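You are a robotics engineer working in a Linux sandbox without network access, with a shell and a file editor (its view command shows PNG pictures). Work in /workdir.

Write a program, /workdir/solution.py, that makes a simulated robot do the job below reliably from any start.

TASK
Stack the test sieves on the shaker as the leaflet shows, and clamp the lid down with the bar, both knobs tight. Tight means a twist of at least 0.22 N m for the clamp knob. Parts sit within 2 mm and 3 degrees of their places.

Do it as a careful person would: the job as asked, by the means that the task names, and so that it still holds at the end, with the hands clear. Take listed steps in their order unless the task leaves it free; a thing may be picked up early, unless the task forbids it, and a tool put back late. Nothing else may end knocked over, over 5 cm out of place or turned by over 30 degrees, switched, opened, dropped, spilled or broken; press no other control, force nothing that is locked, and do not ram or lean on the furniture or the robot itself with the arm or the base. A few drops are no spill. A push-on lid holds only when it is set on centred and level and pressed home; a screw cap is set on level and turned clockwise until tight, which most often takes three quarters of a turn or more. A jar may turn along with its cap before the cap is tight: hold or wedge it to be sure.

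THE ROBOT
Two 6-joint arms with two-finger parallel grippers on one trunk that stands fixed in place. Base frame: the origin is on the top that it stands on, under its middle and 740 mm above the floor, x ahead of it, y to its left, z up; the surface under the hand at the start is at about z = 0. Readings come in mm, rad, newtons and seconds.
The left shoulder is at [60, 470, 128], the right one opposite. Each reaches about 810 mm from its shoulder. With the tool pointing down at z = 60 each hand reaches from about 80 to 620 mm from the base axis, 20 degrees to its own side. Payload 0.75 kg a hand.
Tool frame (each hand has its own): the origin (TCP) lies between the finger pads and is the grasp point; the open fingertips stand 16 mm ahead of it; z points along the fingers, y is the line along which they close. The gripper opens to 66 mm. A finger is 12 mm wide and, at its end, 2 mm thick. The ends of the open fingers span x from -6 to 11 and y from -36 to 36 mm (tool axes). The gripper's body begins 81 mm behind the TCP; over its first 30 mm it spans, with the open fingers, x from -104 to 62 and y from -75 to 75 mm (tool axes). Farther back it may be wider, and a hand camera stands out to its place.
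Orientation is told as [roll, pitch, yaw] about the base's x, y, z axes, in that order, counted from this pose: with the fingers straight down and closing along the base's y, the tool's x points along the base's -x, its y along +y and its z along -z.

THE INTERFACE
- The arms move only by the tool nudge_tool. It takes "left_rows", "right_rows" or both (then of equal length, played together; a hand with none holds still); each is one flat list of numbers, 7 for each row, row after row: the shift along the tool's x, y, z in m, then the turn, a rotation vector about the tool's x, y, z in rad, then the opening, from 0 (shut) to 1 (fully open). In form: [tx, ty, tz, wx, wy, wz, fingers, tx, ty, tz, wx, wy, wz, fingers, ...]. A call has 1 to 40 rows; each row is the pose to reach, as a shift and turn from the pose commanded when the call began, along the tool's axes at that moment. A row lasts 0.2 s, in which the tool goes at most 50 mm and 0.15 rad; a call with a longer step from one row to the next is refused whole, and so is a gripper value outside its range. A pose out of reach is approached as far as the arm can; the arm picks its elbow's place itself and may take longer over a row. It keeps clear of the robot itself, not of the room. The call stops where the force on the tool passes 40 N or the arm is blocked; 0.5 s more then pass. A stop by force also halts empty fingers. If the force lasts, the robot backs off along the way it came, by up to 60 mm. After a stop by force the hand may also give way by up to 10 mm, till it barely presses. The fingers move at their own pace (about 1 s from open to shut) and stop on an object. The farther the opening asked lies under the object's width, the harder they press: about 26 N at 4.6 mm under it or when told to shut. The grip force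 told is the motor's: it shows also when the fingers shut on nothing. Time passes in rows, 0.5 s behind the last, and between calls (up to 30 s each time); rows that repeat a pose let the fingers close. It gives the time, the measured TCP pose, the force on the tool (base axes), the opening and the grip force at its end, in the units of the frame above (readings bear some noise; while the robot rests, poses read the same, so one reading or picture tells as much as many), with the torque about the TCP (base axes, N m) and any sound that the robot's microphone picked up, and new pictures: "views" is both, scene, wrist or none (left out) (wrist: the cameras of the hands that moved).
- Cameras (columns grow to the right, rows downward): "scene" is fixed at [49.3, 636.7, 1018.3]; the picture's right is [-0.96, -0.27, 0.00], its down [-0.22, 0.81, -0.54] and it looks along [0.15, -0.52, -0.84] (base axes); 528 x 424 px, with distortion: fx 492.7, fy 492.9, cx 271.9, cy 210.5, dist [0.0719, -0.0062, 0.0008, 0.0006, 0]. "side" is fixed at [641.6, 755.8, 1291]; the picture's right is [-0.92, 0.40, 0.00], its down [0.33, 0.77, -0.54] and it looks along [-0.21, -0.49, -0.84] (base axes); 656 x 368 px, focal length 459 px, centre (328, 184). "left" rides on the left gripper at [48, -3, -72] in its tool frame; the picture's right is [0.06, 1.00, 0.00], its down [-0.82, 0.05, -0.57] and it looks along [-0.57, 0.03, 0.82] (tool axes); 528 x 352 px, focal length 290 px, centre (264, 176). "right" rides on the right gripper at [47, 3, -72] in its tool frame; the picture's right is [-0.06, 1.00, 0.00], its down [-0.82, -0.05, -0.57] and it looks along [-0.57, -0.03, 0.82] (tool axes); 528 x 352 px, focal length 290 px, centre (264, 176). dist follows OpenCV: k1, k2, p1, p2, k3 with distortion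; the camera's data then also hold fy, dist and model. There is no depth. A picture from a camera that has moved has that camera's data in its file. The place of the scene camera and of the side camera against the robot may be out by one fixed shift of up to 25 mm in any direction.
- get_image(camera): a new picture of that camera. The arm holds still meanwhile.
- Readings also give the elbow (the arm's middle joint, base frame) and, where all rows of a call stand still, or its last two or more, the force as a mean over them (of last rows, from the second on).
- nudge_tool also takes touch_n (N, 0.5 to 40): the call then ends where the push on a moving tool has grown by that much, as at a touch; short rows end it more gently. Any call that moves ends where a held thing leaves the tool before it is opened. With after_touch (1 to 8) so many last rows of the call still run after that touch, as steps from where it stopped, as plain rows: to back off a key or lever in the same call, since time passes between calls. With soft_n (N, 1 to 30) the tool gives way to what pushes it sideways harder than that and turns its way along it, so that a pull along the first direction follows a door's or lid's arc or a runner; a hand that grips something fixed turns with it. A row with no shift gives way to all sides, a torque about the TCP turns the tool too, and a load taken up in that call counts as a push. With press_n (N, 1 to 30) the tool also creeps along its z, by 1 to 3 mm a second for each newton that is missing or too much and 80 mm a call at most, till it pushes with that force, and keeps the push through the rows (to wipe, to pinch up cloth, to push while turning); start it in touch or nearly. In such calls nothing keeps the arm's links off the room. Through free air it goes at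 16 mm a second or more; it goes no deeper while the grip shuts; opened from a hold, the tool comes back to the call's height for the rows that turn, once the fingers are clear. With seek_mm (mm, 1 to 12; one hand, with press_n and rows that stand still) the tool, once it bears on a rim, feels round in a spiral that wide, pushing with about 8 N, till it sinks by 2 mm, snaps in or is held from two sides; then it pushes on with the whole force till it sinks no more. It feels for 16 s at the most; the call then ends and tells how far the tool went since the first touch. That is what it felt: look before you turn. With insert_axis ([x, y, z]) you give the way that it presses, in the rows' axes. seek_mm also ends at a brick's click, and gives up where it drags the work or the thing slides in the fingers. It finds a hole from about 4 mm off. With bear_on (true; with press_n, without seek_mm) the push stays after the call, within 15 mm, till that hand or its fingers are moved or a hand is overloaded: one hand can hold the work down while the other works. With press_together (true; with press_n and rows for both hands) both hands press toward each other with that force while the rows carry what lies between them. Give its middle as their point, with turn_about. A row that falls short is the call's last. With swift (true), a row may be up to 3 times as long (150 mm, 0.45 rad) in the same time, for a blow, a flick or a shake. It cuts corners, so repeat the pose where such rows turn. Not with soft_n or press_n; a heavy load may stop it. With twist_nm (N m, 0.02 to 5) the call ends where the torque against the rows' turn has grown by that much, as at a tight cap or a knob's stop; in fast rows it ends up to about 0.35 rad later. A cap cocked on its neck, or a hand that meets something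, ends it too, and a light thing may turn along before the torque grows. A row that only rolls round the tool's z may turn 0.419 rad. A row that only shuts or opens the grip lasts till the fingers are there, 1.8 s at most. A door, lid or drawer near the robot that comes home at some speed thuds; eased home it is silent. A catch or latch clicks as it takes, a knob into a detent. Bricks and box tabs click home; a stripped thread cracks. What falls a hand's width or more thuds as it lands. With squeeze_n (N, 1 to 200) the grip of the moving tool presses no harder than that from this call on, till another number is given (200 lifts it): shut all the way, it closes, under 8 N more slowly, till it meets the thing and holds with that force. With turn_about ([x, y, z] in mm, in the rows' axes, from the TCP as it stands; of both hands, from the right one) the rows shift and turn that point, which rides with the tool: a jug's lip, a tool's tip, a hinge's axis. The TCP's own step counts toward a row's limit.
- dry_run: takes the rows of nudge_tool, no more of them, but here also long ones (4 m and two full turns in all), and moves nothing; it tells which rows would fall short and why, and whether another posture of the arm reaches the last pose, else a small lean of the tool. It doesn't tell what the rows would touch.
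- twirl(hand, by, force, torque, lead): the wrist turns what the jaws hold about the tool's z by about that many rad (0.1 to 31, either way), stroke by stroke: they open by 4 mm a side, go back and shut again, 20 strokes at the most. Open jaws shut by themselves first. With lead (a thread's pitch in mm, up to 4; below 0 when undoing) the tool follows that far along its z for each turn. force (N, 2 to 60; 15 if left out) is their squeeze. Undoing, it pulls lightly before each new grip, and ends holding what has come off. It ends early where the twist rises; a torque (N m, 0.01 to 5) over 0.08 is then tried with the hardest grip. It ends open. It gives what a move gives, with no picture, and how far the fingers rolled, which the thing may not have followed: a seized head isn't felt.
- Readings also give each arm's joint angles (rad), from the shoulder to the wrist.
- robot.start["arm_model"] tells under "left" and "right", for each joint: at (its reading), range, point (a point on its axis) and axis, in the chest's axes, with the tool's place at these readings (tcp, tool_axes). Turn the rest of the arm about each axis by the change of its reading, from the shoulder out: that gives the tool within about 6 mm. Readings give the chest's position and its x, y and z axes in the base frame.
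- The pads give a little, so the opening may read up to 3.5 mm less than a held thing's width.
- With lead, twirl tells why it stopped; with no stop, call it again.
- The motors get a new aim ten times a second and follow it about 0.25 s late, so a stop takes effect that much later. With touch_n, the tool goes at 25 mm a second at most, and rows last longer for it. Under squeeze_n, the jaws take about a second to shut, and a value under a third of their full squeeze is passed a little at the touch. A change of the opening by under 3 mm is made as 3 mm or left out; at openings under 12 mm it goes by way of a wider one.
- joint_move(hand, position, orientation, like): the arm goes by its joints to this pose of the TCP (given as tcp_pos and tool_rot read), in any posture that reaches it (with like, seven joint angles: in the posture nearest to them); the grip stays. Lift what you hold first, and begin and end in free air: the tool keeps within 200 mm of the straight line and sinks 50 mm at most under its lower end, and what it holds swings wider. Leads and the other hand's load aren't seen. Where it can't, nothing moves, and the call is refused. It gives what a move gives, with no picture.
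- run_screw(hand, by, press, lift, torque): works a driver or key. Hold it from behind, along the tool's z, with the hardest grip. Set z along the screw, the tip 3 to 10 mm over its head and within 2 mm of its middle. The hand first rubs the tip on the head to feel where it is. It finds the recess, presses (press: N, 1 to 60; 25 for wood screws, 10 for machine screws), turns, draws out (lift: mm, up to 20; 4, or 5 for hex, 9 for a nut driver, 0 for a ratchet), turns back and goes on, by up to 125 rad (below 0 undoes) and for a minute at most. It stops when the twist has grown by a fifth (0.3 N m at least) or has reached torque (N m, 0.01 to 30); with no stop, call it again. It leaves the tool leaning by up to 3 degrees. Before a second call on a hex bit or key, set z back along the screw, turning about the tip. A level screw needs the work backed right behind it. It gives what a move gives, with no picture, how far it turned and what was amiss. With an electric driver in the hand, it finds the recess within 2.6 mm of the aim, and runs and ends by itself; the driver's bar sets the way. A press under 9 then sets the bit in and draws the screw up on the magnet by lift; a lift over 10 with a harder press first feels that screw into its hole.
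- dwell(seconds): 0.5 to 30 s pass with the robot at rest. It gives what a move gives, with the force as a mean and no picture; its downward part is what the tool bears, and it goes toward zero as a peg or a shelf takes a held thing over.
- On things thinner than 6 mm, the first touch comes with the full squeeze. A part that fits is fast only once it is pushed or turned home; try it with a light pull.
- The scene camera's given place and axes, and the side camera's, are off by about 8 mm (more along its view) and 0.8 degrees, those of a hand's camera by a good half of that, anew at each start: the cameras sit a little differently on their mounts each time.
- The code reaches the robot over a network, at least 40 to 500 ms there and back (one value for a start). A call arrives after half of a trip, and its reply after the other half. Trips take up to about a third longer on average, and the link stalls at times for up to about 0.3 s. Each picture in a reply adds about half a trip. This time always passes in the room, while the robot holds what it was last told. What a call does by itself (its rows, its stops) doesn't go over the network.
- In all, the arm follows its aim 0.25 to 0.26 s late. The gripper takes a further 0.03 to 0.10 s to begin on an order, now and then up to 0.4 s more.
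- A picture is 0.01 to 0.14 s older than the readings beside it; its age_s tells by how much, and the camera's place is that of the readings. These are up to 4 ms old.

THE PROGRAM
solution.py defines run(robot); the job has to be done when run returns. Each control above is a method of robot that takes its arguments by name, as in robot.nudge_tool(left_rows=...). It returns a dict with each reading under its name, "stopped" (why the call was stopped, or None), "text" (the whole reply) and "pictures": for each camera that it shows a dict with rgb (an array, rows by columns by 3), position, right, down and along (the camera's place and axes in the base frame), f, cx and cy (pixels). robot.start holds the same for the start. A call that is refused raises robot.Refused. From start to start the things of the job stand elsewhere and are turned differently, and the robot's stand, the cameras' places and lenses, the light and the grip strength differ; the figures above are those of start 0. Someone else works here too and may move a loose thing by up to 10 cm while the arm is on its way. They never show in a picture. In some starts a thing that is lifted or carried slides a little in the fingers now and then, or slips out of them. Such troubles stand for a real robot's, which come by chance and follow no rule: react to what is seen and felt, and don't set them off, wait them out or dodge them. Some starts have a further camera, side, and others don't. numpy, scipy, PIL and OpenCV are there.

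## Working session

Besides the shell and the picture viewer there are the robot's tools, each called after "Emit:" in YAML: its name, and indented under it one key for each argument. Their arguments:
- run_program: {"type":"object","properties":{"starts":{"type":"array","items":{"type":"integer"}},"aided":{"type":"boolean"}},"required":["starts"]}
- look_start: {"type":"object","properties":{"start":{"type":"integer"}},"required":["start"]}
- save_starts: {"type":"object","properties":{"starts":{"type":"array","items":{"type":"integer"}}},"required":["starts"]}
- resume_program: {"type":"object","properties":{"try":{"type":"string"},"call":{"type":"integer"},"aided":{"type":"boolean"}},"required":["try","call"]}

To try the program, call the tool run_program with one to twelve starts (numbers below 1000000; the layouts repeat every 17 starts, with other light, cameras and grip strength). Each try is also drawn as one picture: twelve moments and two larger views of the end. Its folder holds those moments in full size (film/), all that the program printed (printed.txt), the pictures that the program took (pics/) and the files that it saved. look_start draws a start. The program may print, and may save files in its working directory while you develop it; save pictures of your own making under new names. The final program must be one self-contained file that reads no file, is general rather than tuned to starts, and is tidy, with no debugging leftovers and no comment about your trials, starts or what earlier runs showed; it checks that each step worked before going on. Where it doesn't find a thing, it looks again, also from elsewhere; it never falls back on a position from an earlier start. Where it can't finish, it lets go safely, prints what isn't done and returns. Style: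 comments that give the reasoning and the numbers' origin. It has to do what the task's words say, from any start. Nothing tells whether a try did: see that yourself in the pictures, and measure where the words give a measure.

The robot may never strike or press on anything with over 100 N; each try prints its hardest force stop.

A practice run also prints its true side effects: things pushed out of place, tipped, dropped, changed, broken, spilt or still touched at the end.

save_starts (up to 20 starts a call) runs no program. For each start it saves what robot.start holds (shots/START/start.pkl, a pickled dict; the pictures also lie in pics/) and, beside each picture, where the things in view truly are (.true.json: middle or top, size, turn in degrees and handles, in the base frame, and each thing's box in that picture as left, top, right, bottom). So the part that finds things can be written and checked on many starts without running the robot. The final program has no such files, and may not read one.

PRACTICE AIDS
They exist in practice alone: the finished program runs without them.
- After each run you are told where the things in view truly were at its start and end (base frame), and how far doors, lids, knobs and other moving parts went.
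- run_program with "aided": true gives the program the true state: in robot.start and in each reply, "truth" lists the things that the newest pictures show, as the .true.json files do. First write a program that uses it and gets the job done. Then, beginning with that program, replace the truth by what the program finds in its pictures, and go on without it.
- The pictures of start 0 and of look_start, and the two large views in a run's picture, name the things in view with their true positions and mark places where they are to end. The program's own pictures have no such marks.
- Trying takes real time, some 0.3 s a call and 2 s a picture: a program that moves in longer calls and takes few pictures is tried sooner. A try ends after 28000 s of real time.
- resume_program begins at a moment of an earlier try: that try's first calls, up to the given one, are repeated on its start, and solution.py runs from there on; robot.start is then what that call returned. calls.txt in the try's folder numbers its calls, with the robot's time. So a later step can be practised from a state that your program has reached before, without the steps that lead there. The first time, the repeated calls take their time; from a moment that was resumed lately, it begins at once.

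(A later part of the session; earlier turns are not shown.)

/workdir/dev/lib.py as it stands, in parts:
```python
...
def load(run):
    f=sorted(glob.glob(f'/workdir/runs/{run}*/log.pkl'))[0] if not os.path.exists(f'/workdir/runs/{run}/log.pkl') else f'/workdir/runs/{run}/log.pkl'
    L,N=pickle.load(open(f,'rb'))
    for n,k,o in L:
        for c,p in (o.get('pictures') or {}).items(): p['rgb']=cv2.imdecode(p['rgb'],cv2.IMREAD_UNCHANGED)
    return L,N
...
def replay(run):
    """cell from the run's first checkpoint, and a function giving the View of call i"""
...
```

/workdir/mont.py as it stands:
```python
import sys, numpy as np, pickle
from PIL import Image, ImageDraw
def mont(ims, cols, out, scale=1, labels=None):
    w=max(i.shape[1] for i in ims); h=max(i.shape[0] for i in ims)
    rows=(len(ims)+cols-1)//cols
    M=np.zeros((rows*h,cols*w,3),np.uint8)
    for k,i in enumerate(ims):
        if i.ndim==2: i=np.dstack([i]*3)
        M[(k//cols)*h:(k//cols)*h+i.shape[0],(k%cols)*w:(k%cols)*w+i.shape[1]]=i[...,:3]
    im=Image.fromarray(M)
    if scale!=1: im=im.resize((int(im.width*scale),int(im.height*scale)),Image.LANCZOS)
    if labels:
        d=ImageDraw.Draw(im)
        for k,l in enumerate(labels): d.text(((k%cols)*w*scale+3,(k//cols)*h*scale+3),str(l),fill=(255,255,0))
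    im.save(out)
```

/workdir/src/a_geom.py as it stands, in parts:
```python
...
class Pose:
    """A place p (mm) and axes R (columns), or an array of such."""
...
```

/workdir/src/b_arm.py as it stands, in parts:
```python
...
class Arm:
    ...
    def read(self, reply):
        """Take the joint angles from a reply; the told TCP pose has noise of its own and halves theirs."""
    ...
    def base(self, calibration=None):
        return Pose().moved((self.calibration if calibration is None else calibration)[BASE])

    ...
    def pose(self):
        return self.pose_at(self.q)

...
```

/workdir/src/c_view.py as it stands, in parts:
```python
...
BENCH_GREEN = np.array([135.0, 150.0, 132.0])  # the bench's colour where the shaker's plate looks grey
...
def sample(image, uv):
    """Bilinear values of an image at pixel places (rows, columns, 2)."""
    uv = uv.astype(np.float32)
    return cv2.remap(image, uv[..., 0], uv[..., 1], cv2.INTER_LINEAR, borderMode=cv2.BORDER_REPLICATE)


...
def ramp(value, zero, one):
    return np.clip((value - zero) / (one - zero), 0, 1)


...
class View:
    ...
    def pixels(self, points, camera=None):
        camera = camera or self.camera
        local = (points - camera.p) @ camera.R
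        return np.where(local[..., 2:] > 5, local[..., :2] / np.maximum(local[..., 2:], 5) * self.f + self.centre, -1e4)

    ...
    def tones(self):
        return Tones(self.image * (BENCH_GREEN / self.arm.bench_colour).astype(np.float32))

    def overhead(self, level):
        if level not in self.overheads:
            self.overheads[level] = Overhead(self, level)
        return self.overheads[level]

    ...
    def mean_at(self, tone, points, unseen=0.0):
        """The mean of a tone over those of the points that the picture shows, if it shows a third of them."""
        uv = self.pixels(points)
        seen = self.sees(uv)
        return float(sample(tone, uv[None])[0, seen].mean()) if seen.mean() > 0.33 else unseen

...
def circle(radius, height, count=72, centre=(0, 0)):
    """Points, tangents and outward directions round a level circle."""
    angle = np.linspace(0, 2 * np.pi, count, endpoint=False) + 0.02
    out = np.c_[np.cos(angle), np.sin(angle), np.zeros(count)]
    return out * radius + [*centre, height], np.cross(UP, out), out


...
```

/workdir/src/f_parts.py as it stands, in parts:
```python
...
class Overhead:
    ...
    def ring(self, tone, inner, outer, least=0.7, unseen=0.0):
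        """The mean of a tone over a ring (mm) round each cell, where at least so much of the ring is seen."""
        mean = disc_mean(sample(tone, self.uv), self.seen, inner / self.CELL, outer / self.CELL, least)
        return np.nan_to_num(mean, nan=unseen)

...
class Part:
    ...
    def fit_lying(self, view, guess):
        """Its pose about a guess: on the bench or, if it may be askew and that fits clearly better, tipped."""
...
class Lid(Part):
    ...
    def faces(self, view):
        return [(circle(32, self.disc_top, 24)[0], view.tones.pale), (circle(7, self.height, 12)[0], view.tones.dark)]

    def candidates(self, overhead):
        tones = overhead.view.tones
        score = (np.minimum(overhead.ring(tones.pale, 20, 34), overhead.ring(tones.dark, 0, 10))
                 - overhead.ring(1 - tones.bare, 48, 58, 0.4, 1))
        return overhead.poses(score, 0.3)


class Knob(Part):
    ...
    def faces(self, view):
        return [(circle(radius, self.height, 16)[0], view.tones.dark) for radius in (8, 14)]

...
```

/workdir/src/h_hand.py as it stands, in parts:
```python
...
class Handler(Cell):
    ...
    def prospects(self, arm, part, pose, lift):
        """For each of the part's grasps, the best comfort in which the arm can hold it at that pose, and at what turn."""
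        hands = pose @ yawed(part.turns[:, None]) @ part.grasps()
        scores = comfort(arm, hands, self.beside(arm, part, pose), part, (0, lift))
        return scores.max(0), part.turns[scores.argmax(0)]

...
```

```bash
cd /workdir && cat src/c_view.py; cat tmp/v2.py; cat dev/lib.py
```

```text
# ---------------------------------------------------------------- pictures

# What an edge is known by: any step; a darker inside; a darker or less green one, which no shadow has; or the inside's paint.
ANY, DARK, BLACK, COLOUR = range(4)
BENCH_GREEN = np.array([135.0, 150.0, 132.0])  # the bench's colour where the shaker's plate looks grey
# Corners of one finger in tool axes, y counted from its pad outward; carved from pictures by the other hand.
FINGER_HULL = np.array([[x, y, z] for z, ends, thick in ((16, (-3.5, 8), (0, 2)), (-25, (-15, 17), (1.5, 17)),
                                                    (-50, (-25, 25), (4, 25))) for x in ends for y in thick])


def sample(image, uv):
    """Bilinear values of an image at pixel places (rows, columns, 2)."""
    uv = uv.astype(np.float32)
    return cv2.remap(image, uv[..., 0], uv[..., 1], cv2.INTER_LINEAR, borderMode=cv2.BORDER_REPLICATE)


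def disc(size):
    return cv2.getStructuringElement(cv2.MORPH_ELLIPSE, (size, size))


def ramp(value, zero, one):
    return np.clip((value - zero) / (one - zero), 0, 1)


class Tones:
    """How much (0 to 1) each pixel of a colour-balanced picture looks like bare bench, black, or bare metal and paper."""

    def __init__(self, image):
        self.chroma = self.chroma_of(image)
        self.saturation, value = np.abs(self.chroma), image.mean(2) / BENCH_GREEN.mean()
        self.dark = ramp(value, 0.62, 0.42) * ramp(self.saturation, 0.45, 0.3)
        # Grey lies 0.13 from the bench's faint green, which takes a little smoothing to tell from grain.
        smooth = cv2.GaussianBlur(image, (0, 0), 1.0)
        off_green = np.abs(self.chroma_of(smooth) - self.chroma_of(BENCH_GREEN))
        # However deep a shadow, the bench in it keeps 13 % more green than blue; the black parts have less than blue.
        self.green = ramp((smooth[..., 1] + 5) / (smooth[..., 2] + 5), 0.96, 1.1)
        self.bare = ramp(off_green, 0.1, 0.06) * ramp(value, 0.4, 0.55) * ramp(value, 1.45, 1.3)
        self.pale = (1 - self.bare) * ramp(value, 0.48, 0.68) * ramp(self.saturation, 0.35, 0.25)

    @staticmethod
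    def chroma_of(rgb):
        """Hue as the angle and saturation as the size of a complex number; the 15 calms black pixels."""
        r, g, b = np.moveaxis(rgb, -1, 0)
        return (r - g + 0.577j * (r + g - 2 * b)) / ((r + g + b) / 3 + 15)

    def hued(self, hue, saturation):
        """How much each pixel looks like paint of this hue (degrees) and saturation, even if blurred or shaded."""
        off = np.abs(np.angle(self.chroma * np.exp(-1j * np.radians(hue)), deg=True))
        # Strong paints keep their hue within 3 degrees; weak ones are pulled about by what they blur into.
        slack = 9 / saturation ** 1.5
        return (ramp(off, 1.3 * slack, 0.7 * slack) * ramp(self.saturation, 0.38 * saturation, 0.7 * saturation)).astype(np.float32)


class View:
    """A picture from a hand's camera, placed by that arm's present calibration."""

    def __init__(self, arm, picture):
        self.arm, self.q, self.width = arm, arm.q.copy(), arm.width
        self.image = cv2.GaussianBlur(np.asarray(picture["rgb"], np.float32), (0, 0), 0.7)
        self.f = picture["f"]
        self.centre = np.array([picture["cx"], picture["cy"]]) - 0.5  # pixel centres lie on whole numbers
        self.free, self.overheads = self.beside_fingers(), {}

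    @property
    def camera(self):
        return self.arm.pose_at(self.q) @ self.arm.camera_in_hand()

    def pixels(self, points, camera=None):
        camera = camera or self.camera
        local = (points - camera.p) @ camera.R
        return np.where(local[..., 2:] > 5, local[..., :2] / np.maximum(local[..., 2:], 5) * self.f + self.centre, -1e4)

    def rays(self, uv):
        return unit(np.concatenate([(uv - self.centre) / self.f, np.ones(uv.shape[:-1] + (1,))], -1) @ self.camera.R.T)

    def on_plane(self, uv, height):
        eye, rays = self.camera.p, self.rays(uv)
        return eye + rays * ((height - eye[2]) / np.minimum(rays[..., 2], -1e-3))[..., None]

    def beside_fingers(self):
        """1 where the picture shows the room and not the fingers."""
        free = np.ones(self.image.shape[:2], np.uint8)
        free[[0, 1, -2, -1]] = free[:, [0, 1, -2, -1]] = 0
        for side in (-1, 1):
            corners = self.pixels((FINGER_HULL + [0, self.width / 2, 0]) * [1, side, 1], self.arm.camera_in_hand())
            cv2.fillConvexPoly(free, cv2.convexHull(np.int32(corners[corners[:, 0] > -1e4])), 0)
        # Until the camera's seat is calibrated, the outline may be some 4 mm off.
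        return cv2.erode(free, np.ones((9, 9) if len(self.arm.sightings) > 3 else (25, 25), np.uint8))

    @cached_property
    def tones(self):
        return Tones(self.image * (BENCH_GREEN / self.arm.bench_colour).astype(np.float32))

    def overhead(self, level):
        if level not in self.overheads:
            self.overheads[level] = Overhead(self, level)
        return self.overheads[level]

    def sees(self, uv):
        at = np.clip(np.rint(uv).astype(int), 0, np.array(self.free.shape[::-1]) - 1)
        return self.free[at[..., 1], at[..., 0]] > 0

    def mean_at(self, tone, points, unseen=0.0):
        """The mean of a tone over those of the points that the picture shows, if it shows a third of them."""
        uv = self.pixels(points)
        seen = self.sees(uv)
        return float(sample(tone, uv[None])[0, seen].mean()) if seen.mean() > 0.33 else unseen

    def edges_near(self, uv, normals, cues, reach, likeness):
        """Along each normal, the offset (pixels) and strength of the best edge of the wanted sort."""
        offsets = np.arange(-reach - 2, reach + 2.01, 0.5)
        line = uv[:, None] + offsets[:, None] * normals[:, None]
        across = (normals[:, ::-1] * [-1, 1])[:, None]
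        profile = sum(sample(self.image, line + k * across) for k in (-1, 0, 1)) / 3
        step = profile[:, 4:-2] - profile[:, 2:-4]
        strength = np.linalg.norm(step, axis=2)
        darker = (cues == DARK) | (cues == BLACK)
        strength[darker] = step[darker].sum(2) / np.sqrt(3)
        black = cues == BLACK
        if black.any():
            green, at, out = sample(self.tones.green, line[black]), line[black, 3:-3], normals[black, None]
            strength[black] *= 1 - 0.95 * sample(self.tones.green, at - 3 * out)
            # Against a deep shadow, only the colour changes.
            strength[black] += 12 * (green[:, 6:] - green[:, :-6]).clip(0) * sample(self.tones.dark, at + 1.5 * out)
        if likeness is not None:
            like = sample(likeness, line)
            strength[cues == COLOUR] *= np.clip(1.5 * (like[:, :-6] - like[:, 6:]), 0, 1)[cues == COLOUR]
        offsets = offsets[3:-3]
        mid = strength[:, 1:-1]
        peaks = mid * (mid >= strength[:, :-2]) * (mid >= strength[:, 2:])
        # The root keeps a strong edge farther off from outbidding a fair one close by.
        best = (np.sqrt(np.maximum(peaks, 0)) * np.exp(-0.5 * (offsets[1:-1] / reach) ** 2)).argmax(1)
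        rows = np.arange(len(uv))
        a, b, c = (strength[rows, best + k] for k in range(3))
        return offsets[best + 1] + np.clip(0.25 * (a - c) / np.minimum(a - 2 * b + c, -1e-6), -0.25, 0.25), peaks[rows, best]


class Edges:
    """Points on a thing's edges in its own frame: place, direction, the way out of the thing, and cue."""

    def __init__(self, *runs):
        runs = [run for run in runs if len(run[0])]
        self.points, self.along, self.out = (
            np.vstack([np.broadcast_to(np.asarray(run[k], float), run[0].shape) for run in runs]) for k in range(3))
        self.cues = np.concatenate([np.full(len(run[0]), run[3]) for run in runs])
        self.first_run = len(runs[0][0])


class Fit:
    """A shape's pose as found in a picture, and how well the picture bears it out."""

    def __init__(self, pose, information, matched, visible, total, score):
        self.pose, self.information, self.matched, self.score = pose, information, matched, score
        self.share, self.in_view = matched / max(visible, 1), visible / total


def best_of(fits):
    return max(fits, key=lambda fit: fit.score)


def fit_shape(view, shape, guess, spread, reaches=(6, 4, 3, 2), likeness=None, start=None):
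    """Move a shape from its guessed pose until its edges lie on the picture's.

    shape(eye) gives the Edges seen from a place in the shape's frame; spread is the guess's
    uncertainty (3 shifts, 3 turns, or a covariance); each pass looks for edges within the next of reaches (pixels).
    """
    camera, pose = view.camera, start or guess
    prior = np.linalg.inv(np.diag(np.square(spread)) if np.ndim(spread) == 1 else spread)
    for reach in reaches:
        edges = shape(pose.inverse()(camera.p[None])[0])
        points = pose(edges.points)
        uv = view.pixels(points, camera)
        normals = unit(view.pixels(points + 0.1 * edges.along @ pose.R.T, camera) - uv)[:, ::-1] * [1, -1]
        outward = view.pixels(points + 0.1 * edges.out @ pose.R.T, camera) - uv
        normals *= np.where((normals * outward).sum(1) < 0, -1, 1)[:, None]
        seen = view.sees(uv)
        if seen.sum() < 8:
            return Fit(guess, np.zeros((6, 6)), 0, 0, 1, 0.0)
        uv, normals, own = uv[seen], normals[seen], edges.points[seen]
        offset, strength = view.edges_near(uv, normals, edges.cues[seen], reach, likeness)
        found = uv + offset[:, None] * normals
        trust = np.clip((strength - 2.5) / 6, 0, 1)  # steps under 2.5 grey levels are the camera's grain
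        for _ in range(4):
            points = pose(own)
            local = (points - camera.p) @ camera.R
            miss = ((local[:, :2] / local[:, 2:] * view.f + view.centre - found) * normals).sum(1)
            slope = np.c_[normals, -(normals * local[:, :2]).sum(1) / local[:, 2]] * view.f / local[:, 2:] @ camera.R.T
            jacobian = np.c_[slope, np.cross(points - pose.p, slope)]
            # Cauchy weights.  Neighbouring points err alike, so each counts as 1 px, not its true 0.3.
            weight = trust / (1 + (miss / (0.25 * reach)) ** 2)
            information = jacobian.T @ (jacobian * weight[:, None])
            pose = pose.moved(-np.linalg.solve(information + prior,
                                               jacobian.T @ (weight * miss) + prior @ pose.minus(guess)))
    score = (trust * np.exp(-0.5 * (miss / 0.6) ** 2)).sum()
    return Fit(pose, information, int(((np.abs(miss) < 1) & (trust > 0.3)).sum()), len(miss), len(seen), score)


def circle(radius, height, count=72, centre=(0, 0)):
    """Points, tangents and outward directions round a level circle."""
    angle = np.linspace(0, 2 * np.pi, count, endpoint=False) + 0.02
    out = np.c_[np.cos(angle), np.sin(angle), np.zeros(count)]
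    return out * radius + [*centre, height], np.cross(UP, out), out


def drum_outline(eye, radius, low, high, cue, count=72, centre=(0, 0)):
    """The outline of an upright drum: its foot where the wall faces the eye, its top elsewhere."""
    points, along, out = circle(radius, high, count, centre)
    points[out @ (eye - [*centre, 0]) > radius, 2] = low
    return points, along, out, cue


def bore_outline(eye, radius, low, high, cue, count=72):
    """The outline of the floor seen down an upright bore."""
    points, along, out = circle(radius, high, count)
    points[out @ eye < radius, 2] = low
    # Keep what is seen through both ends of the bore.
    keep = np.ones(count, bool)
    for height in (low, high):
        through = eye + (points - eye) * ((height - eye[2]) / (points[:, 2] - eye[2]))[:, None]
        keep &= np.hypot(through[:, 0], through[:, 1]) < radius + 0.05
    return points[keep], along[keep], -out[keep], cue

exec(open('dev/lib.py').read())
c,L,N,view=replay('024_start10'); sh=(c.arms[0].base().p+c.arms[1].base().p)/2*[1,1,0]
k=Knob('knob'); g=Pose(np.array([46,293,0.])+sh); ims=[]
for i,(n,kw,o) in enumerate(L):
    if n!='get_image': continue
    v=view(i); uv=v.pixels(g.p+15*UP)
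    if 0<uv[0]<528 and 0<uv[1]<352:
        f=k.fit_lying(v,g); cand=[np.linalg.norm(x.p-g.p).round() for x in k.candidates(v.overhead(0))]
        print(i,v.arm.name,uv.round(),v.sees(uv),'elev',unit(v.camera.p-g.p)[2].round(2),'sh',round(f.share,2),round(f.in_view,2),round(k.agreement(v,f.pose),2),round(k.bench_round(v,f.pose),2),cand)
        ims.append(draw(v,g(circle(25,0,20)[0]),S=0.8))
grid_save(ims[:9],3)
for k2 in c.knobs:
    if not k2.pose: k2.pose=g; c.__class__=Job; print([c.prospects(a,k2,g,65)[0] for a in c.arms])
import sys,glob,pickle,time,json,os; sys.path.insert(0,'/workdir')
from mont import mont
for _f in sorted(glob.glob('/workdir/src/*.py')): exec(compile(open(_f).read(),_f,'exec'))
np.set_printoptions(precision=2,suppress=True,linewidth=220)
def say(*a): pass
def note(*a,**k): pass
def tw(t): return np.r_[t[:3], np.degrees(t[3:])]
def load(run):
    f=sorted(glob.glob(f'/workdir/runs/{run}*/log.pkl'))[0] if not os.path.exists(f'/workdir/runs/{run}/log.pkl') else f'/workdir/runs/{run}/log.pkl'
    L,N=pickle.load(open(f,'rb'))
    for n,k,o in L:
        for c,p in (o.get('pictures') or {}).items(): p['rgb']=cv2.imdecode(p['rgb'],cv2.IMREAD_UNCHANGED)
    return L,N
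class Rb:
    def __init__(s,start): s.start=start
NAMES=['pan','purple','yellow','blue','red','green','orange','lid','bar','knob','knob']
def dataset(run):
    """cell with final calibrations, all views, truth in shaker frame (approx)"""
    L,N=load(run); c=Cell(Rb(L[0][2])); views=[]; truth={}
    for a in c.arms:
        a.calibration=[k['c'] for t,i,k in N if t=='cal' and k['name']==a.name][-1]; a.sightings=[0]*5
    for i,(n,k,o) in enumerate(L):
        if 'left_tcp_pos' in o:
            for a in c.arms: a.read(o)
        for a in c.arms:
            if i and a.name in o.get('pictures',{}):
                v=View(a,o['pictures'][a.name]); v.rgb=o['pictures'][a.name]['rgb']; v.i=i; v.survey=any(t=='survey' and j==i for t,j,_ in N); views.append(v)
        T=o.get('truth') or []
        if len(T)>=len(truth.get('all',[])): truth['all']=T
        for t in T:
            if t['name'] in('leaflet','bar rest'): truth[t['name']]=t
    mid=-(c.arms[0].base().inverse().p+c.arms[1].base().inverse().p)/2
    truth['shift']=mid*[1,1,0]
    return c,views,truth
RUNS=sorted([os.path.basename(p) for p in glob.glob('/workdir/runs/01[12]_*')],key=lambda s:int(s.split('start')[1]))
VERBOSE=False
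import zlib, io
class _U(pickle.Unpickler):
    def persistent_load(s, p): return None if p in ('robot','none') else globals()[p]
def restore(path): return _U(io.BytesIO(zlib.decompress(open(path,'rb').read()))).load()
def part_named(n):
    return Pan(n) if n=='pan' else Lid(n) if n=='lid' else Bar(n) if n=='bar' else Knob(n) if n=='knob' else Sieve(n.split()[0],*SIEVE_PAINTS[n.split()[0]])
def overlay(L,i,k,S=1.25,draw=True):
    pic=L[i][2]['pictures'][k['arm']]; im=cv2.resize(pic['rgb'],None,fx=S,fy=S,interpolation=cv2.INTER_CUBIC)
    if draw and k.get('pose'):
        P=Pose(*k['pose']); C=Pose(*k['cam']); e=part_named(k['part']).edges(P.inverse()(C.p[None])[0])
        l=(P(e.points)-C.p)@C.R; uv=(l[:,:2]/l[:,2:]*pic['f']+[pic['cx'],pic['cy']])*S-0.5
        for u,d in zip(uv,l[:,2]):
            if d>5 and np.abs(u).max()<3000: cv2.circle(im,(int(u[0]*16),int(u[1]*16)),16,(255,0,0),-1,cv2.LINE_AA,4)
    cv2.putText(im,str(i),(5,20),0,0.7,(255,255,0),2)
    return im
def grid_save(ims,cols=2,path='tmp/a.png'):
    from PIL import Image
    ims=list(ims)
    while len(ims)%cols: ims.append(ims[0]*0)
    Image.fromarray(np.vstack([np.hstack(ims[i:i+cols]) for i in range(0,len(ims),cols)])).save(path)
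def replay(run):
    """cell from the run's first checkpoint, and a function giving the View of call i"""
    L,N=load(run); d=sorted(glob.glob(f'/workdir/runs/{run}*'))[0]
    c=restore(sorted(glob.glob(d+'/ckpt_*.z'),key=lambda s:int(s.split('_')[-1][:-2]))[0])
    def view(i):
        name=list(L[i][2]['pictures'])[0]; a=c.arms[name=='right']; j=i
        while 'left_tcp_pos' not in L[j][2]: j-=1
        a.read(L[j][2]); v=View(a,L[i][2]['pictures'][name]); v.rgb=L[i][2]['pictures'][name]['rgb']; v.truth=L[i][2].get('truth'); v.i=i; return v
    return c,L,N,view
def draw(v,pts,box=None,S=2,gamma=0.75):
    x0,y0,w,h=box or (0,0,528,352)
    im=cv2.resize(np.uint8(255*(v.rgb[y0:y0+h,x0:x0+w]/255.)**gamma),None,fx=S,fy=S,interpolation=cv2.INTER_CUBIC)
    for u in v.pixels(pts):
        if abs(u).max()<2000: cv2.circle(im,tuple(int(x) for x in ((u-[x0,y0]+.5)*S-.5)*16),14,(255,0,0),-1,16,4)
    cv2.putText(im,str(v.i),(5,20),0,0.7,(255,255,0),2)
    return im
Arm.shunned=[]
```

```bash
cd /workdir && cat src/e_room.py; cat dev/harness.py; cat build.py
```

```text
# ---------------------------------------------------------------- keeping clear

class Prism:
    """An upright solid whose footprint is a rectangle grown by a radius."""

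    def __init__(self, place, top, radius=0.0, half=(0.0, 0.0), yaw=0.0, low=-1e3):
        self.place, self.half = [float(v) for v in place], half
        self.top, self.radius, self.yaw, self.low = float(top), float(radius), float(yaw), float(low)

    def aside(self, x, y, z):
        x, y = x - self.place[0], y - self.place[1]
        if any(self.half):
            cos, sin = np.cos(self.yaw), np.sin(self.yaw)
            x, y = (np.maximum(np.abs(cos * x + sin * y) - self.half[0], 0),
                    np.maximum(np.abs(cos * y - sin * x) - self.half[1], 0))
        return np.sqrt(x * x + y * y) - self.radius


class Patches:
    """Upright solids whose footprints are the marked cells of the bench's map."""

    def __init__(self, marked, top):
        self.top, self.low = top, -1e3
        self.distance = cv2.distanceTransform((~marked).astype(np.uint8), cv2.DIST_L2, 5) * MAP_CELL - MAP_CELL / 2

    def aside(self, x, y, z):
        return self.distance[map_index(x), map_index(y)]


class Tent:
    """The leaflet, an A3 card folded to stand as a tent.  Its frame lies at the middle of its front foot, x backward."""

    half_length, depth, top, low = 210.0, 193.0, 265.0, -1e3

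    def __init__(self, pose):
        self.back = pose.inverse()

    def aside(self, x, y, z):
        x, y = (self.back.R[k, 0] * x + self.back.R[k, 1] * y + self.back.p[k] for k in (0, 1))
        slope = np.arctan2(self.depth / 2, self.top)
        off_face = (np.abs(x - self.depth / 2) - self.depth / 2) * np.cos(slope) + z * np.sin(slope)
        # The map places its edges to about a centimetre.
        return np.maximum(off_face, np.abs(y) - self.half_length) - 12


MAP_HALF, MAP_CELL = 850.0, 5.0  # the bench's map reaches this far from the shaker each way


def map_index(value):
    return np.rint((np.clip(value, -MAP_HALF, MAP_HALF) + MAP_HALF) / MAP_CELL).astype(int)


def gaps(points, solids):
    """How far each point (..., 3) is from the nearest solid."""
    x, y, z = np.ascontiguousarray(np.moveaxis(points, -1, 0), np.float32)
    gap = np.full(z.shape, 1e3, np.float32)
    for solid in solids:
        aside, above = solid.aside(x, y, z), np.maximum(z - solid.top, solid.low - z)
        corner = np.sqrt(aside * aside + above * above)
        gap = np.minimum(gap, np.where((aside > 0) & (above > 0), corner, np.maximum(aside, above)))
    return gap


def layer(top):
    """A solid that covers the whole bench up to this height."""
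    return Prism((0, 0), top, radius=1e4)


# The hand as balls (x, y, z, radius) in tool axes.  A finger's y counts from its pad outward.
FINGER_BALLS = np.array([[-1.5, 1, 13, 3.5], [6.5, 1, 13, 3.5], [2.5, 2, 3, 9], [-2, 6, -12, 10], [6, 6, -12, 10],
                         [-8, 11, -29, 13], [10, 11, -29, 13], [-17, 14, -52, 16], [17, 14, -52, 16], [0, 14, -68, 18]])
BODY_BALLS = np.array([[x, y, -91, 15] for x in (-11, 9) for y in (-63, -42, 42, 63)]  # the fingers' rail
                      + [[x, y, z, 17] for x, z in ((-91, -110), (-68, -121), (-45, -126)) for y in (-10, 10)]  # a housing
                      + [[50, 0, -82, 15], [28, 0, -90, 13],  # the hand's camera on its stalk
                         [-5, 0, -100, 30], [-5, 0, -130, 30], [0, 0, -165, 42], [0, 0, -200, 38]])


def hand_balls(opening):
    finger = FINGER_BALLS + [0, opening / 2, 0, 0]
    return np.vstack([finger, finger * [1, -1, 1, 1], BODY_BALLS])


def arm_clearance(arm, q, solids, opening, load=None):
    """The least gap (mm) between the solids and the arm at joint angles (..., 6), with a load's balls in its hand."""
    q = np.nan_to_num(q)
    elbow, wrist, tool = arm.chain.links(q + arm.joint_error(q, arm.calibration))
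    balls = hand_balls(opening) if load is None else np.vstack([hand_balls(opening), load])
    forearm = elbow[..., None, :] + np.linspace(0, 0.85, 6)[:, None] * (wrist - elbow)[..., None, :]
    centres = np.concatenate([tool(balls[:, :3]), forearm], -2)
    return (gaps(arm.base()(centres), solids) - np.r_[balls[:, 3], np.full(6, 40.0)]).min(-1)


JOINT_SWEEP = np.array([500, 500, 400, 200, 200, 110])  # mm that the hand's farthest corner goes for a radian


def find_route(arm, goal, solids, load, margin):
    """Joint-space corners of a way to the joint angles goal that keeps margin (mm) off the solids, or None.

    It is the cheapest way through a cloud of free postures.  With a load, height costs extra, to keep any fall short.
    """
    ends = np.array([arm.q, goal])
    end_places = arm.pose_at(ends).p
    end_gaps = arm_clearance(arm, ends, solids, arm.width, load)
    least_slack = min(0.02, arm.chain.slack(ends).min() - 1e-3)

    def free(q):
        # The margin tapers off toward an end that itself lies closer to something.
        away = np.linalg.norm(arm.pose_at(q).p[:, None] - end_places, axis=-1)
        needed = np.minimum(margin, (end_gaps - 1 + 0.01 * margin * away).min(-1))
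        return (arm_clearance(arm, q, solids, arm.width, load) >= needed) & (arm.chain.slack(q) > least_slack)

    def cheapest(nodes, neighbours, halt):
        """The nodes on the best way from the first to the last, each linked to its nearest ones."""
        length = np.linalg.norm((nodes[:, None] - nodes) * JOINT_SWEEP, axis=-1)
        near = length.argsort(1).argsort(1) <= neighbours
        a, b = np.nonzero(np.triu(near | near.T, 1))
        counts = 1 + (length[a, b] / 18).astype(int)
        leg = np.repeat(np.arange(len(a)), counts)
        share = np.concatenate([(np.arange(count) + 0.5) / count for count in counts])[:, None]
        q = nodes[a[leg]] * (1 - share) + nodes[b[leg]] * share
        dear = np.ones(len(q)) if load is None else 1 + arm.pose_at(q).p[:, 2] / 40
        cost = np.zeros(length.shape)
        cost[a, b] = np.bincount(leg, np.where(free(q), dear, np.inf)) / counts * length[a, b] + halt
        before = dijkstra(cost, directed=False, indices=0, return_predecessors=True)[1]
        way = [len(nodes) - 1]
        while before[way[0]] >= 0:
            way.insert(0, before[way[0]])
        return nodes[way] if way[0] == 0 else None

    if load is None and cheapest(ends, 1, 1) is not None:
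        return [goal]
    random = np.random.default_rng(int(margin))

    def cloud(round_these, scatter, count):
        """Free postures scattered round the given ones, some of them nearly as low as the lower end."""
        poses = arm.pose_at(round_these)
        shift = random.normal(size=poses.p.shape) * random.uniform(0.3, 1, (len(poses.p), 1)) * scatter
        low = (end_places[:, 2].min() + 15 - poses.p[:, 2]).clip(-2 * scatter)
        shift[:, 2] = np.where(random.uniform(size=len(low)) < 0.25, low, shift[:, 2])
        q = arm.angles_for(poses.shifted(shift))
        q = q[arm.chain.slack(q) > 0.03]
        return q[free(q)][:count]

    def along(way, count):
        leg, share = random.integers(len(way) - 1, size=count), random.uniform(size=(count, 1))
        return way[leg] * (1 - share) + way[leg + 1] * share

    # The tight places are at the ends, so these get clouds of their own, with the hand turned as it is there.
    # Another lies along the long way round: draw in, turn at the waist, and stretch out again.
    drawn_in = np.vstack([ends[0], np.where([1, 0, 0, 0, 0, 1], ends, HOME), ends[1]])
    way = cheapest(np.vstack([ends[0], cloud(ends[[0] * 400], 100, 50), cloud(ends[[1] * 400], 100, 50),
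                              cloud(along(ends, 900), 170, 150), cloud(along(drawn_in, 400), 40, 80), ends[1]]), 10, 1)
    # Straighten it through ever closer clouds.  Each corner is a halt, which is worth 100 mm of way.
    for scatter in (50, 20):
        if way is not None:
            way = cheapest(np.vstack([way[:-1], cloud(along(way, 120), scatter, 24), goal]), 99, 100)
    say('   route', margin, way is not None and arm.pose_at(way).p.round().astype(int).tolist())  #DBG
    return None if way is None else list(way[1:])

# ---- development harness
import pickle, time, traceback
np.set_printoptions(precision=2, suppress=True, linewidth=220)
NOTES = []; JOB = []
SPY = None
def say(*a):
    a = [round(float(x), 2) if isinstance(x, (float, np.floating)) else x for x in a]
    print('[%d]' % (len(SPY.log) - 1 if SPY else 0), *a, file=open('say.txt', 'a'))
def note(tag, **k):
    NOTES.append((tag, len(SPY.log) - 1 if SPY else 0, k))
def tw(t): return np.r_[t[:3], np.degrees(t[3:])]
class Spy:
    def __init__(s, robot):
        global SPY
        s.robot = robot; s.start = robot.start; s.Refused = robot.Refused; s.log = [('start', {}, robot.start)]; SPY = s
    def __getattr__(s, name):
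        def call(**k):
            o = getattr(s.robot, name)(**k)
            s.log.append((name, k, o))
            odd = [(a, b) for a, b in o.items() if 'reach' in a or 'sound' in a]
            if o.get('stopped') or odd: say('   !!', name, o.get('stopped'), odd)
            return o
        return call
    def save(s):
        L = []
        for n, k, o in s.log:
            o = dict(o)
            if o.get('pictures'):
                o['pictures'] = {c: dict(p, rgb=cv2.imencode('.png', np.asarray(p['rgb']))[1]) for c, p in o['pictures'].items()}
            L.append((n, k, o))
        pickle.dump((L, NOTES), open('log.pkl', 'wb'))
_run = run
def run(robot):
    spy = Spy(robot); t = time.process_time()
    try:
        _run(spy)
    except Exception:
        say(traceback.format_exc()); print(traceback.format_exc().splitlines()[-1])
        if JOB: checkpoint(JOB[0], 'failure')
    finally:
        say('cpu', time.process_time() - t, 'time', spy.log[-1][2].get('time_s')); spy.save()
import zlib, io, os
class _P(pickle.Pickler):
    def persistent_id(s, o):
        if isinstance(o, Spy): return 'robot'
        if o is UNKNOWN_BENCH: return 'UNKNOWN_BENCH'
        if isinstance(o, type) and globals().get(o.__name__) is o and o.__module__ == Pose.__module__: return o.__name__
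        if isinstance(o, (Tones, Overhead)) or isinstance(o, np.ndarray) and o.shape == (352, 528, 3): return 'none'
class _U(pickle.Unpickler):
    def persistent_load(s, p): return SPY if p == 'robot' else None if p == 'none' else globals()[p]
def checkpoint(job, tag=''):
    b = io.BytesIO(); _P(b).dump(job); n = len(SPY.log) - 1
    open('ckpt_%d.z' % n, 'wb').write(zlib.compress(b.getvalue(), 1)); say('checkpoint', tag, n)
def restore(path):
    return _U(io.BytesIO(zlib.decompress(open(path, 'rb').read()))).load()
#!/usr/bin/env python3
"""build.py [final | dev | experiment.py]"""
import sys,glob,re
mode=sys.argv[1] if len(sys.argv)>1 else 'dev'
text=''.join(open(f).read() for f in sorted(glob.glob('/workdir/src/*.py')))
if mode=='final':
    text=''.join(l for l in text.splitlines(True) if not l.rstrip().endswith('#DBG'))
else:
    if mode!='dev': text+='\n\n'+open(mode).read()
    text+=open('/workdir/dev/harness.py').read()
compile(text,'solution.py','exec')
open('/workdir/solution.py','w').write(text); print(mode,len(text.splitlines()),'lines')
```

```bash
cd /workdir && python tmp/v2.py; cat tmp/t_not.py; cat dev/t_det.py; cat dev/t_det2.py
```

```text
6 left [236. 267.] True elev 0.65 sh 0.93 1.0 0.13 0.79 [np.float64(382.0), np.float64(10.0), np.float64(273.0)]
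9 left [411. 210.] False elev 0.69 sh 0.0 0.0 0.0 0.0 [np.float64(380.0)]
11 left [326. 338.] True elev 0.78 sh 1.0 0.72 0.13 0.89 [np.float64(11.0)]
13 left [399. 283.] False elev 0.72 sh 1.0 0.3 0.0 1.0 [np.float64(377.0)]
18 left [128. 279.] True elev 0.9 sh 1.0 0.8 0.16 1.0 [np.float64(377.0), np.float64(282.0), np.float64(8.0)]
22 left [ 77. 195.] False elev 0.81 sh 0.0 0.0 0.0 0.0 [np.float64(286.0)]
26 left [480. 266.] False elev 0.74 sh 0.0 0.0 0.0 0.0 [np.float64(377.0)]
29 left [ 27. 305.] False elev 0.78 sh 0.0 0.0 0.0 0.0 [np.float64(378.0)]
32 right [523. 159.] False elev 0.59 sh 0.0 0.0 0.0 0.0 [np.float64(370.0), np.float64(409.0), np.float64(530.0), np.float64(646.0)]
35 right [107. 101.] True elev 0.68 sh 1.0 1.0 0.37 0.97 [np.float64(9.0), np.float64(526.0), np.float64(296.0)]
39 right [107. 202.] False elev 0.7 sh 0.0 0.0 0.0 0.0 [np.float64(377.0), np.float64(273.0), np.float64(332.0)]
46 right [48. 74.] True elev 0.77 sh 1.0 1.0 0.72 0.99 [np.float64(376.0), np.float64(9.0)]
53 right [ 16. 287.] False elev 0.63 sh 0.0 0.0 0.0 0.0 [np.float64(531.0)]
63 left [ 36. 222.] False elev 0.74 sh 0.0 0.0 0.0 0.0 [np.float64(377.0), np.float64(287.0)]
67 left [160. 286.] True elev 0.75 sh 1.0 1.0 0.13 1.0 [np.float64(376.0), np.float64(12.0), np.float64(75.0), np.float64(532.0)]
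69 left [125. 315.] True elev 0.87 sh 1.0 1.0 0.31 1.0 [np.float64(279.0), np.float64(6.0)]
74 right [ 14. 287.] False elev 0.63 sh 0.0 0.0 0.0 0.0 [np.float64(529.0)]
88 left [118.  91.] True elev 0.93 sh 1.0 1.0 0.0 1.0 [np.float64(376.0), np.float64(96.0), np.float64(283.0)]
91 right [  5. 334.] False elev 0.56 sh 0.0 0.0 0.0 0.0 [np.float64(674.0)]
[array([-267.14, -266.93, -266.84, -266.81, -266.64, -266.79, -266.54]), array([-104.53, -104.53, -104.53, -104.53, -104.53, -104.53, -104.53])]
exec(open('dev/lib.py').read())
VERBOSE=False
for run in RUNS[:int(sys.argv[1])]:
    c,V,T=dataset(run); t0=time.time(); c.__class__=Handler
    for a in c.arms: a.bench_colour=np.median([np.median(v.image[v.free>0],0) for v in V if v.arm is a and v.survey],0); a.q=HOME.copy()
    for v in V:
        if v.survey: c.notice(v)
    tr=[np.r_[t['centre'][:2]]+T['shift'][:2] for t in T['all'][:11]]
    print(run,round(time.time()-t0),[p.name[:4]+':'+(str(int(min(np.linalg.norm(p.pose.p[:2]-t) for t,n in zip(tr,NAMES) if n==NAMES[j]))) if p.pose else '--') for j,p in enumerate(c.parts)])
    c.map.explain(SHAKER_SOLIDS, 50); c.map.explained |= c.arms[0].base().inverse()(c.map.grid)[..., 0] < 180
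    c.furniture=c.map.furniture(); out=[]; t0=time.time()
    for k,p in enumerate(c.parts):
        goal=Pose([0,0,42+20*k]) if k<8 else Pose([0,0,208]) if k==8 else Pose([0,78*(2*k-19),220])
        if p.pose:
            o=''
            for leg in range(3):
                try: a,g,t=c.plan(p,goal)
                except Failure: o+='FAIL'; break
                o+='%s%.0f'%(a.name[0],np.degrees(np.arcsin(g.R[2,0])))
                if t is goal: break
                p.pose=t; o+='(%d,%d)'%tuple(t.p[:2])
            out.append(o)
        else: out.append('--')
        p.pose=goal; p.placed=True
    print('      ',out,round(time.time()-t0,1))
exec(open('dev/lib.py').read())
parts=[Pan('pan')]+[Sieve(n,*p) for n,p in SIEVE_PAINTS.items()]+[Lid('lid'),Bar('bar'),Knob('knob')]
R=[]
for run in RUNS:
    c,V,T=dataset(run); t0=time.time()
    for a in c.arms: a.bench_colour=np.median([np.median(v.image[v.free>0],0) for v in V if v.arm is a and v.survey],0)
    tr=[np.r_[t['centre'][:2]]+T['shift'][:2] for t in T['all'][:11]]
    for v in V:
        o=Overhead(v)
        for j,p in enumerate(parts):
            for g in p.candidates(o):
                f=p.fit_lying(v,g)
                d=[np.linalg.norm(f.pose.p[:2]-t) for t in tr]; k=int(np.argmin(d)); good=NAMES[k]==NAMES[j] and d[k]<30
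                R.append(dict(run=run,i=v.i,survey=v.survey,name=NAMES[j],k=k,good=good,share=f.share,matched=f.matched,score=f.score,ag=p.agreement(v,f.pose),br=p.bench_round(v,f.pose),iv=f.in_view,sig=np.sqrt(np.linalg.eigvalsh(np.linalg.inv(f.information+np.diag(1/p.spread**2))[:2,:2]).max()),p=f.pose.p,err=f.pose.p[:2]-tr[k],near=NAMES[k] if d[k]<60 else '',base=f.pose.p-T['shift'],lean=f.pose.lean()))
pickle.dump(R,open('tmp/det.pkl','wb'))
exec(open('dev/lib.py').read())
R=pickle.load(open('tmp/det.pkl','rb'))
for n in NAMES[:10]:
    g=[r for r in R if r['name']==n and r['good'] and r['iv']>.75]; b=[r for r in R if r['name']==n and not r['good'] and r['iv']>.75]
    print(n,len(g),*[(k,np.percentile([r[k] for r in g],[0,5,20,50])) for k in ('share','ag','br')],'sig',np.percentile([r['sig'] for r in g],[50,95,100]))
    print('    bad',len(b),[(r['run'][9:],r['i'],*[round(float(r[k]),2) for k in ('share','ag','br','sig')],r['near'],r['base'][:2].astype(int).tolist()) for r in sorted(b,key=lambda r:-r['share']*r['ag']*r['br'])[:3]])
```

```bash
cd /workdir && cat > tmp/v3.py <<'E'
exec(open('dev/lib.py').read())
c,L,N,view=replay('024_start10'); sh=(c.arms[0].base().p+c.arms[1].base().p)/2*[1,1,0]
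g=Pose(np.array([46,293,0.])+sh); c.furniture=[]
print(c.arms[0].chain.low,c.arms[0].chain.high)
for k2 in c.knobs:
    if not k2.pose: k2.pose=g; c.__class__=Job; print([c.prospects(a,k2,g,65) for a in c.arms]); k=k2
for i in (6,18,67,69,88,35,46):
    v=view(i); f=k.fit_lying(v,g); im=v.image*(BENCH_GREEN/v.arm.bench_colour)
    for r in (8,14):
        uv=v.pixels(f.pose(circle(r,20,16)[0])); print(i,r,sample(im.astype('f'),uv[None])[0].mean(0).round(),[v.mean_at(t,f.pose(circle(r,20,16)[0])) for t in (v.tones.dark,v.tones.green,v.tones.pale)])
T=[t for t in L[0][2]['truth']]; print([(t['name'],t['centre']) for t in T])
E
python tmp/v3.py; ls shots | head -30
```

```text
[-3.05 -1.82  0.03 -3.05 -1.83 -3.05] [1.33 1.22 2.58 3.05 2.2  3.05]
[(array([-39.06, -18.19, -18.19,  -4.29,  -4.49,   1.68,   2.51]), array([0.  , 3.14, 0.  , 2.79, 5.93, 2.62, 5.76])), (array([-104.53, -104.53, -104.53, -104.53, -104.53, -104.53, -104.53]), array([0., 0., 0., 0., 0., 0., 0.]))]
6 8 [83. 82. 84.] [0.12959380362169454, 0.14251241087913513, 0.5704061963783054]
6 14 [82. 83. 83.] [0.13560619573611365, 0.35714852809906006, 0.4858096027533054]
18 8 [81. 80. 83.] [0.16454971026321005, 0.07690344750881195, 0.5354502897367899]
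18 14 [81. 81. 83.] [0.16389296734571562, 0.14887531101703644, 0.5361070326542843]
67 8 [82. 82. 84.] [0.12816602588034898, 0.09166502207517624, 0.5718339741196509]
67 14 [80. 81. 82.] [0.1809235099883978, 0.26489657163619995, 0.5043175879009845]
69 8 [77. 77. 79.] [0.30757261256975443, 0.07225807756185532, 0.3924273874302455]
69 14 [76. 76. 79.] [0.32726302129290186, 0.12163811177015305, 0.37273697870709804]
88 8 [89. 89. 91.] [1.1616871564937184e-05, 0.08099859952926636, 0.8196915016522991]
88 14 [88. 88. 91.] [0.0, 0.10510382056236267, 0.8113662180524291]
35 8 [76. 75. 77.] [0.36773031985574806, 0.18264268338680267, 0.3322696801442519]
35 14 [75. 76. 75.] [0.39437388543361174, 0.42294591665267944, 0.2297072248934365]
46 8 [66. 66. 67.] [0.7226406917645991, 0.15854579210281372, 0.012301495180150385]
46 14 [65. 65. 66.] [0.753722190792277, 0.2862805128097534, 0.009220258712651544]
[('sieve pan', [308.0, -83.0, 14.0]), ('test sieve', [164.0, 41.0, 14.0]), ('test sieve', [89.0, -103.0, 14.0]), ('test sieve', [346.0, 356.0, 14.0]), ('test sieve', [228.0, -219.0, 14.0]), ('test sieve', [331.0, 494.0, 14.0]), ('test sieve', [129.0, 304.0, 14.0]), ('sieve lid', [421.0, -308.0, 13.0]), ('clamp bar', [392.0, -167.0, 15.0]), ('clamp knob', [424.0, 273.0, 10.0]), ('clamp knob', [46.0, 293.0, 10.0]), ('bar rest', [465.0, -117.0, 7.0]), ('leaflet', [608.0, 65.0, 133.0])]
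0
1
10
11
12
13
14
15
16
2
3
4
5
6
7
8
9
```

```bash
cd /workdir && python - <<'E'
import re
def sub(path, old, new):
    s=open(path).read(); assert s.count(old)==1,(path,old,s.count(old)); open(path,'w').write(s.replace(old,new))
# tones
sub('src/c_view.py','''        self.bare = ramp(off_green''','''        # Black plastic that mirrors a lamp turns grey, up to two thirds as light as the bench.
        self.black = np.maximum(self.dark, ramp(value, 0.85, 0.68) * ramp(self.saturation, 0.2, 0.1) * (1 - self.green))
        self.bare = ramp(off_green''')
sub('src/f_parts.py','''        return [(circle(radius, self.height, 16)[0], view.tones.dark) for radius in (8, 14)]''','''        return [(circle(radius, self.height, 16)[0], view.tones.black) for radius in (8, 14)]''')
sub('src/f_parts.py','''        score = np.minimum(overhead.ring(tones.dark, 0, 16), overhead.ring(tones.bare, 26, 34, 0.5)) \\
            - overhead.ring(tones.dark, 24, 30, 0.5)''','''        score = (np.minimum(overhead.ring(tones.black, 0, 16), overhead.ring(tones.bare, 26, 34, 0.5))
                 - overhead.ring(tones.black, 24, 30, 0.5))''')
sub('src/f_parts.py','''(circle(7, self.height, 12)[0], view.tones.dark)]''','''(circle(7, self.height, 12)[0], view.tones.black)]''')
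sub('src/f_parts.py','''overhead.ring(tones.pale, 20, 34), overhead.ring(tones.dark, 0, 10))''','''overhead.ring(tones.pale, 20, 34), overhead.ring(tones.black, 0, 10))''')
E
python dev/t_det2.py | tail -8 | cut -c1-330; (time python dev/t_det.py) 2>&1 | grep real; python dev/t_det2.py | tail -8 | cut -c1-330
```

```text
orange 103 ('share', array([0.51, 0.59, 0.69, 0.78])) ('ag', array([0.69, 0.79, 0.94, 0.99])) ('br', array([0.42, 0.76, 0.9 , 1.  ])) sig [0.84 1.71 2.16]
    bad 1 [('5', 29, 0.11, 0.15, 1.0, 4.06, '', [133, -52])]
lid 79 ('share', array([0.53, 0.81, 0.95, 1.  ])) ('ag', array([0.  , 0.12, 0.43, 0.84])) ('br', array([0.87, 0.98, 1.  , 1.  ])) sig [0.7  1.68 2.  ]
    bad 4 [('4', 62, 0.5, 0.3, 0.84, 0.52, 'purple', [216, -224]), ('3', 27, 0.3, 0.39, 0.93, 0.85, 'knob', [277, 292]), ('2', 66, 0.18, 0.0, 0.75, 1.48, 'lid', [164, -46])]
bar 57 ('share', array([0.62, 0.8 , 0.91, 0.98])) ('ag', array([0.  , 0.6 , 0.81, 1.  ])) ('br', array([0.34, 0.57, 0.77, 1.  ])) sig [ 2.28  5.93 14.98]
    bad 79 [('5', 60, 0.82, 0.93, 1.0, 3.12, 'bar', [498, -69]), ('16', 24, 0.83, 1.0, 0.88, 3.85, 'bar', [499, -238]), ('10', 4, 0.78, 0.88, 1.0, 7.12, 'bar', [341, -163])]
knob 201 ('share', array([0.33, 0.5 , 1.  , 1.  ])) ('ag', array([0.18, 0.36, 0.58, 0.98])) ('br', array([0.51, 0.92, 1.  , 1.  ])) sig [0.89 1.91 2.28]
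    bad 234 [('0', 19, 0.55, 1.0, 0.87, 1.18, '', [452, -135]), ('7', 54, 0.57, 1.0, 0.84, 1.62, '', [599, -156]), ('6', 63, 0.57, 1.0, 0.83, 1.21, '', [565, -281])]
real	6m30.141s
orange 103 ('share', array([0.51, 0.59, 0.69, 0.78])) ('ag', array([0.69, 0.79, 0.94, 0.99])) ('br', array([0.42, 0.76, 0.9 , 1.  ])) sig [0.84 1.71 2.16]
    bad 1 [('5', 29, 0.11, 0.15, 1.0, 4.06, '', [133, -52])]
lid 83 ('share', array([0.53, 0.81, 0.95, 1.  ])) ('ag', array([0.57, 0.82, 0.92, 0.99])) ('br', array([0.87, 0.99, 1.  , 1.  ])) sig [0.67 1.68 2.  ]
    bad 32 [('9', 11, 0.78, 0.46, 1.0, 1.59, 'pan', [100, -156]), ('0', 9, 0.61, 0.44, 1.0, 1.47, 'pan', [230, -219]), ('10', 4, 0.76, 0.3, 0.9, 0.58, 'purple', [161, 34])]
bar 57 ('share', array([0.62, 0.8 , 0.91, 0.98])) ('ag', array([0.  , 0.6 , 0.81, 1.  ])) ('br', array([0.34, 0.57, 0.77, 1.  ])) sig [ 2.28  5.93 14.98]
    bad 79 [('16', 24, 0.83, 1.0, 0.88, 3.85, 'bar', [499, -238]), ('5', 13, 0.72, 0.72, 1.0, 1.46, 'bar', [479, 4]), ('0', 58, 0.62, 0.59, 0.92, 2.34, 'bar', [445, -160])]
knob 216 ('share', array([0.5 , 0.83, 1.  , 1.  ])) ('ag', array([0.47, 0.69, 0.83, 0.96])) ('br', array([0.77, 0.97, 1.  , 1.  ])) sig [0.84 1.91 2.28]
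    bad 267 [('0', 19, 0.55, 1.0, 0.87, 1.18, '', [452, -135]), ('7', 54, 0.57, 1.0, 0.84, 1.62, '', [599, -156]), ('6', 63, 0.57, 1.0, 0.83, 1.21, '', [565, -281])]
```

```bash
cd /workdir && cat > tmp/t3.py <<'E'
exec(open('dev/lib.py').read())
R=pickle.load(open('tmp/det.pkl','rb'))
for n in ('lid','knob'):
    b=[r for r in R if r['name']==n and not r['good'] and r['iv']>.75 and r['share']>.55]
    print(n,[(r['run'][9:],r['i'],*[round(float(r[k]),2) for k in ('share','ag','br')],r['near']) for r in sorted(b,key=lambda r:-r['share'])[:22]])
    g=[r for r in R if r['name']==n and r['good'] and r['iv']>.75]
    print('  good',[(r['run'][9:],r['i'],*[round(float(r[k]),2) for k in ('share','ag','br')]) for r in g if r['share']<.8 or r['ag']<.65])
E
python tmp/t3.py
```

```text
lid [('1', 42, 0.8, 0.21, 0.98, 'red'), ('9', 11, 0.78, 0.46, 1.0, 'pan'), ('13', 17, 0.77, 0.19, 1.0, 'purple'), ('10', 4, 0.76, 0.3, 0.9, 'purple'), ('4', 62, 0.75, 0.21, 0.99, 'purple'), ('13', 13, 0.74, 0.18, 0.96, 'purple'), ('11', 17, 0.74, 0.14, 1.0, 'purple'), ('1', 4, 0.73, 0.22, 0.86, 'purple'), ('11', 12, 0.73, 0.26, 0.98, 'purple'), ('10', 20, 0.72, 0.23, 0.91, 'purple'), ('0', 29, 0.7, 0.18, 1.0, 'purple'), ('2', 47, 0.64, 0.32, 0.74, 'purple'), ('0', 9, 0.61, 0.44, 1.0, 'pan'), ('2', 15, 0.61, 0.25, 0.55, 'blue'), ('13', 20, 0.57, 0.36, 0.54, 'purple')]
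  good [('6', 12, 0.78, 0.89, 0.87), ('6', 35, 0.79, 0.89, 1.0), ('10', 24, 0.53, 0.57, 1.0), ('16', 4, 0.75, 0.88, 1.0)]
knob [('10', 31, 0.72, 0.27, 0.59, ''), ('9', 36, 0.67, 0.51, 0.65, ''), ('10', 50, 0.67, 0.32, 0.59, ''), ('7', 22, 0.65, 0.65, 0.57, 'green'), ('5', 29, 0.63, 0.25, 0.7, ''), ('5', 23, 0.62, 0.47, 0.61, ''), ('0', 29, 0.6, 0.5, 0.78, ''), ('0', 53, 0.6, 0.39, 0.74, ''), ('2', 23, 0.58, 0.45, 0.57, ''), ('5', 50, 0.58, 0.99, 0.81, ''), ('7', 61, 0.58, 0.55, 0.58, ''), ('13', 61, 0.58, 1.0, 0.81, ''), ('1', 18, 0.57, 0.99, 0.82, ''), ('6', 63, 0.57, 1.0, 0.83, ''), ('7', 54, 0.57, 1.0, 0.84, ''), ('9', 53, 0.57, 0.43, 0.62, ''), ('13', 61, 0.57, 0.99, 0.78, ''), ('16', 61, 0.56, 0.4, 0.6, '')]
  good [('0', 41, 0.63, 0.47, 0.9), ('2', 39, 0.5, 1.0, 0.92), ('2', 42, 0.74, 0.99, 0.87), ('2', 47, 0.58, 0.77, 1.0), ('5', 43, 0.57, 0.93, 1.0), ('6', 9, 1.0, 0.63, 1.0), ('7', 45, 0.68, 0.54, 0.88), ('7', 50, 0.6, 0.47, 0.92), ('9', 48, 0.52, 0.93, 1.0), ('10', 6, 0.95, 0.62, 0.8), ('10', 31, 0.62, 0.48, 0.77), ('10', 34, 1.0, 0.62, 0.97)]
```

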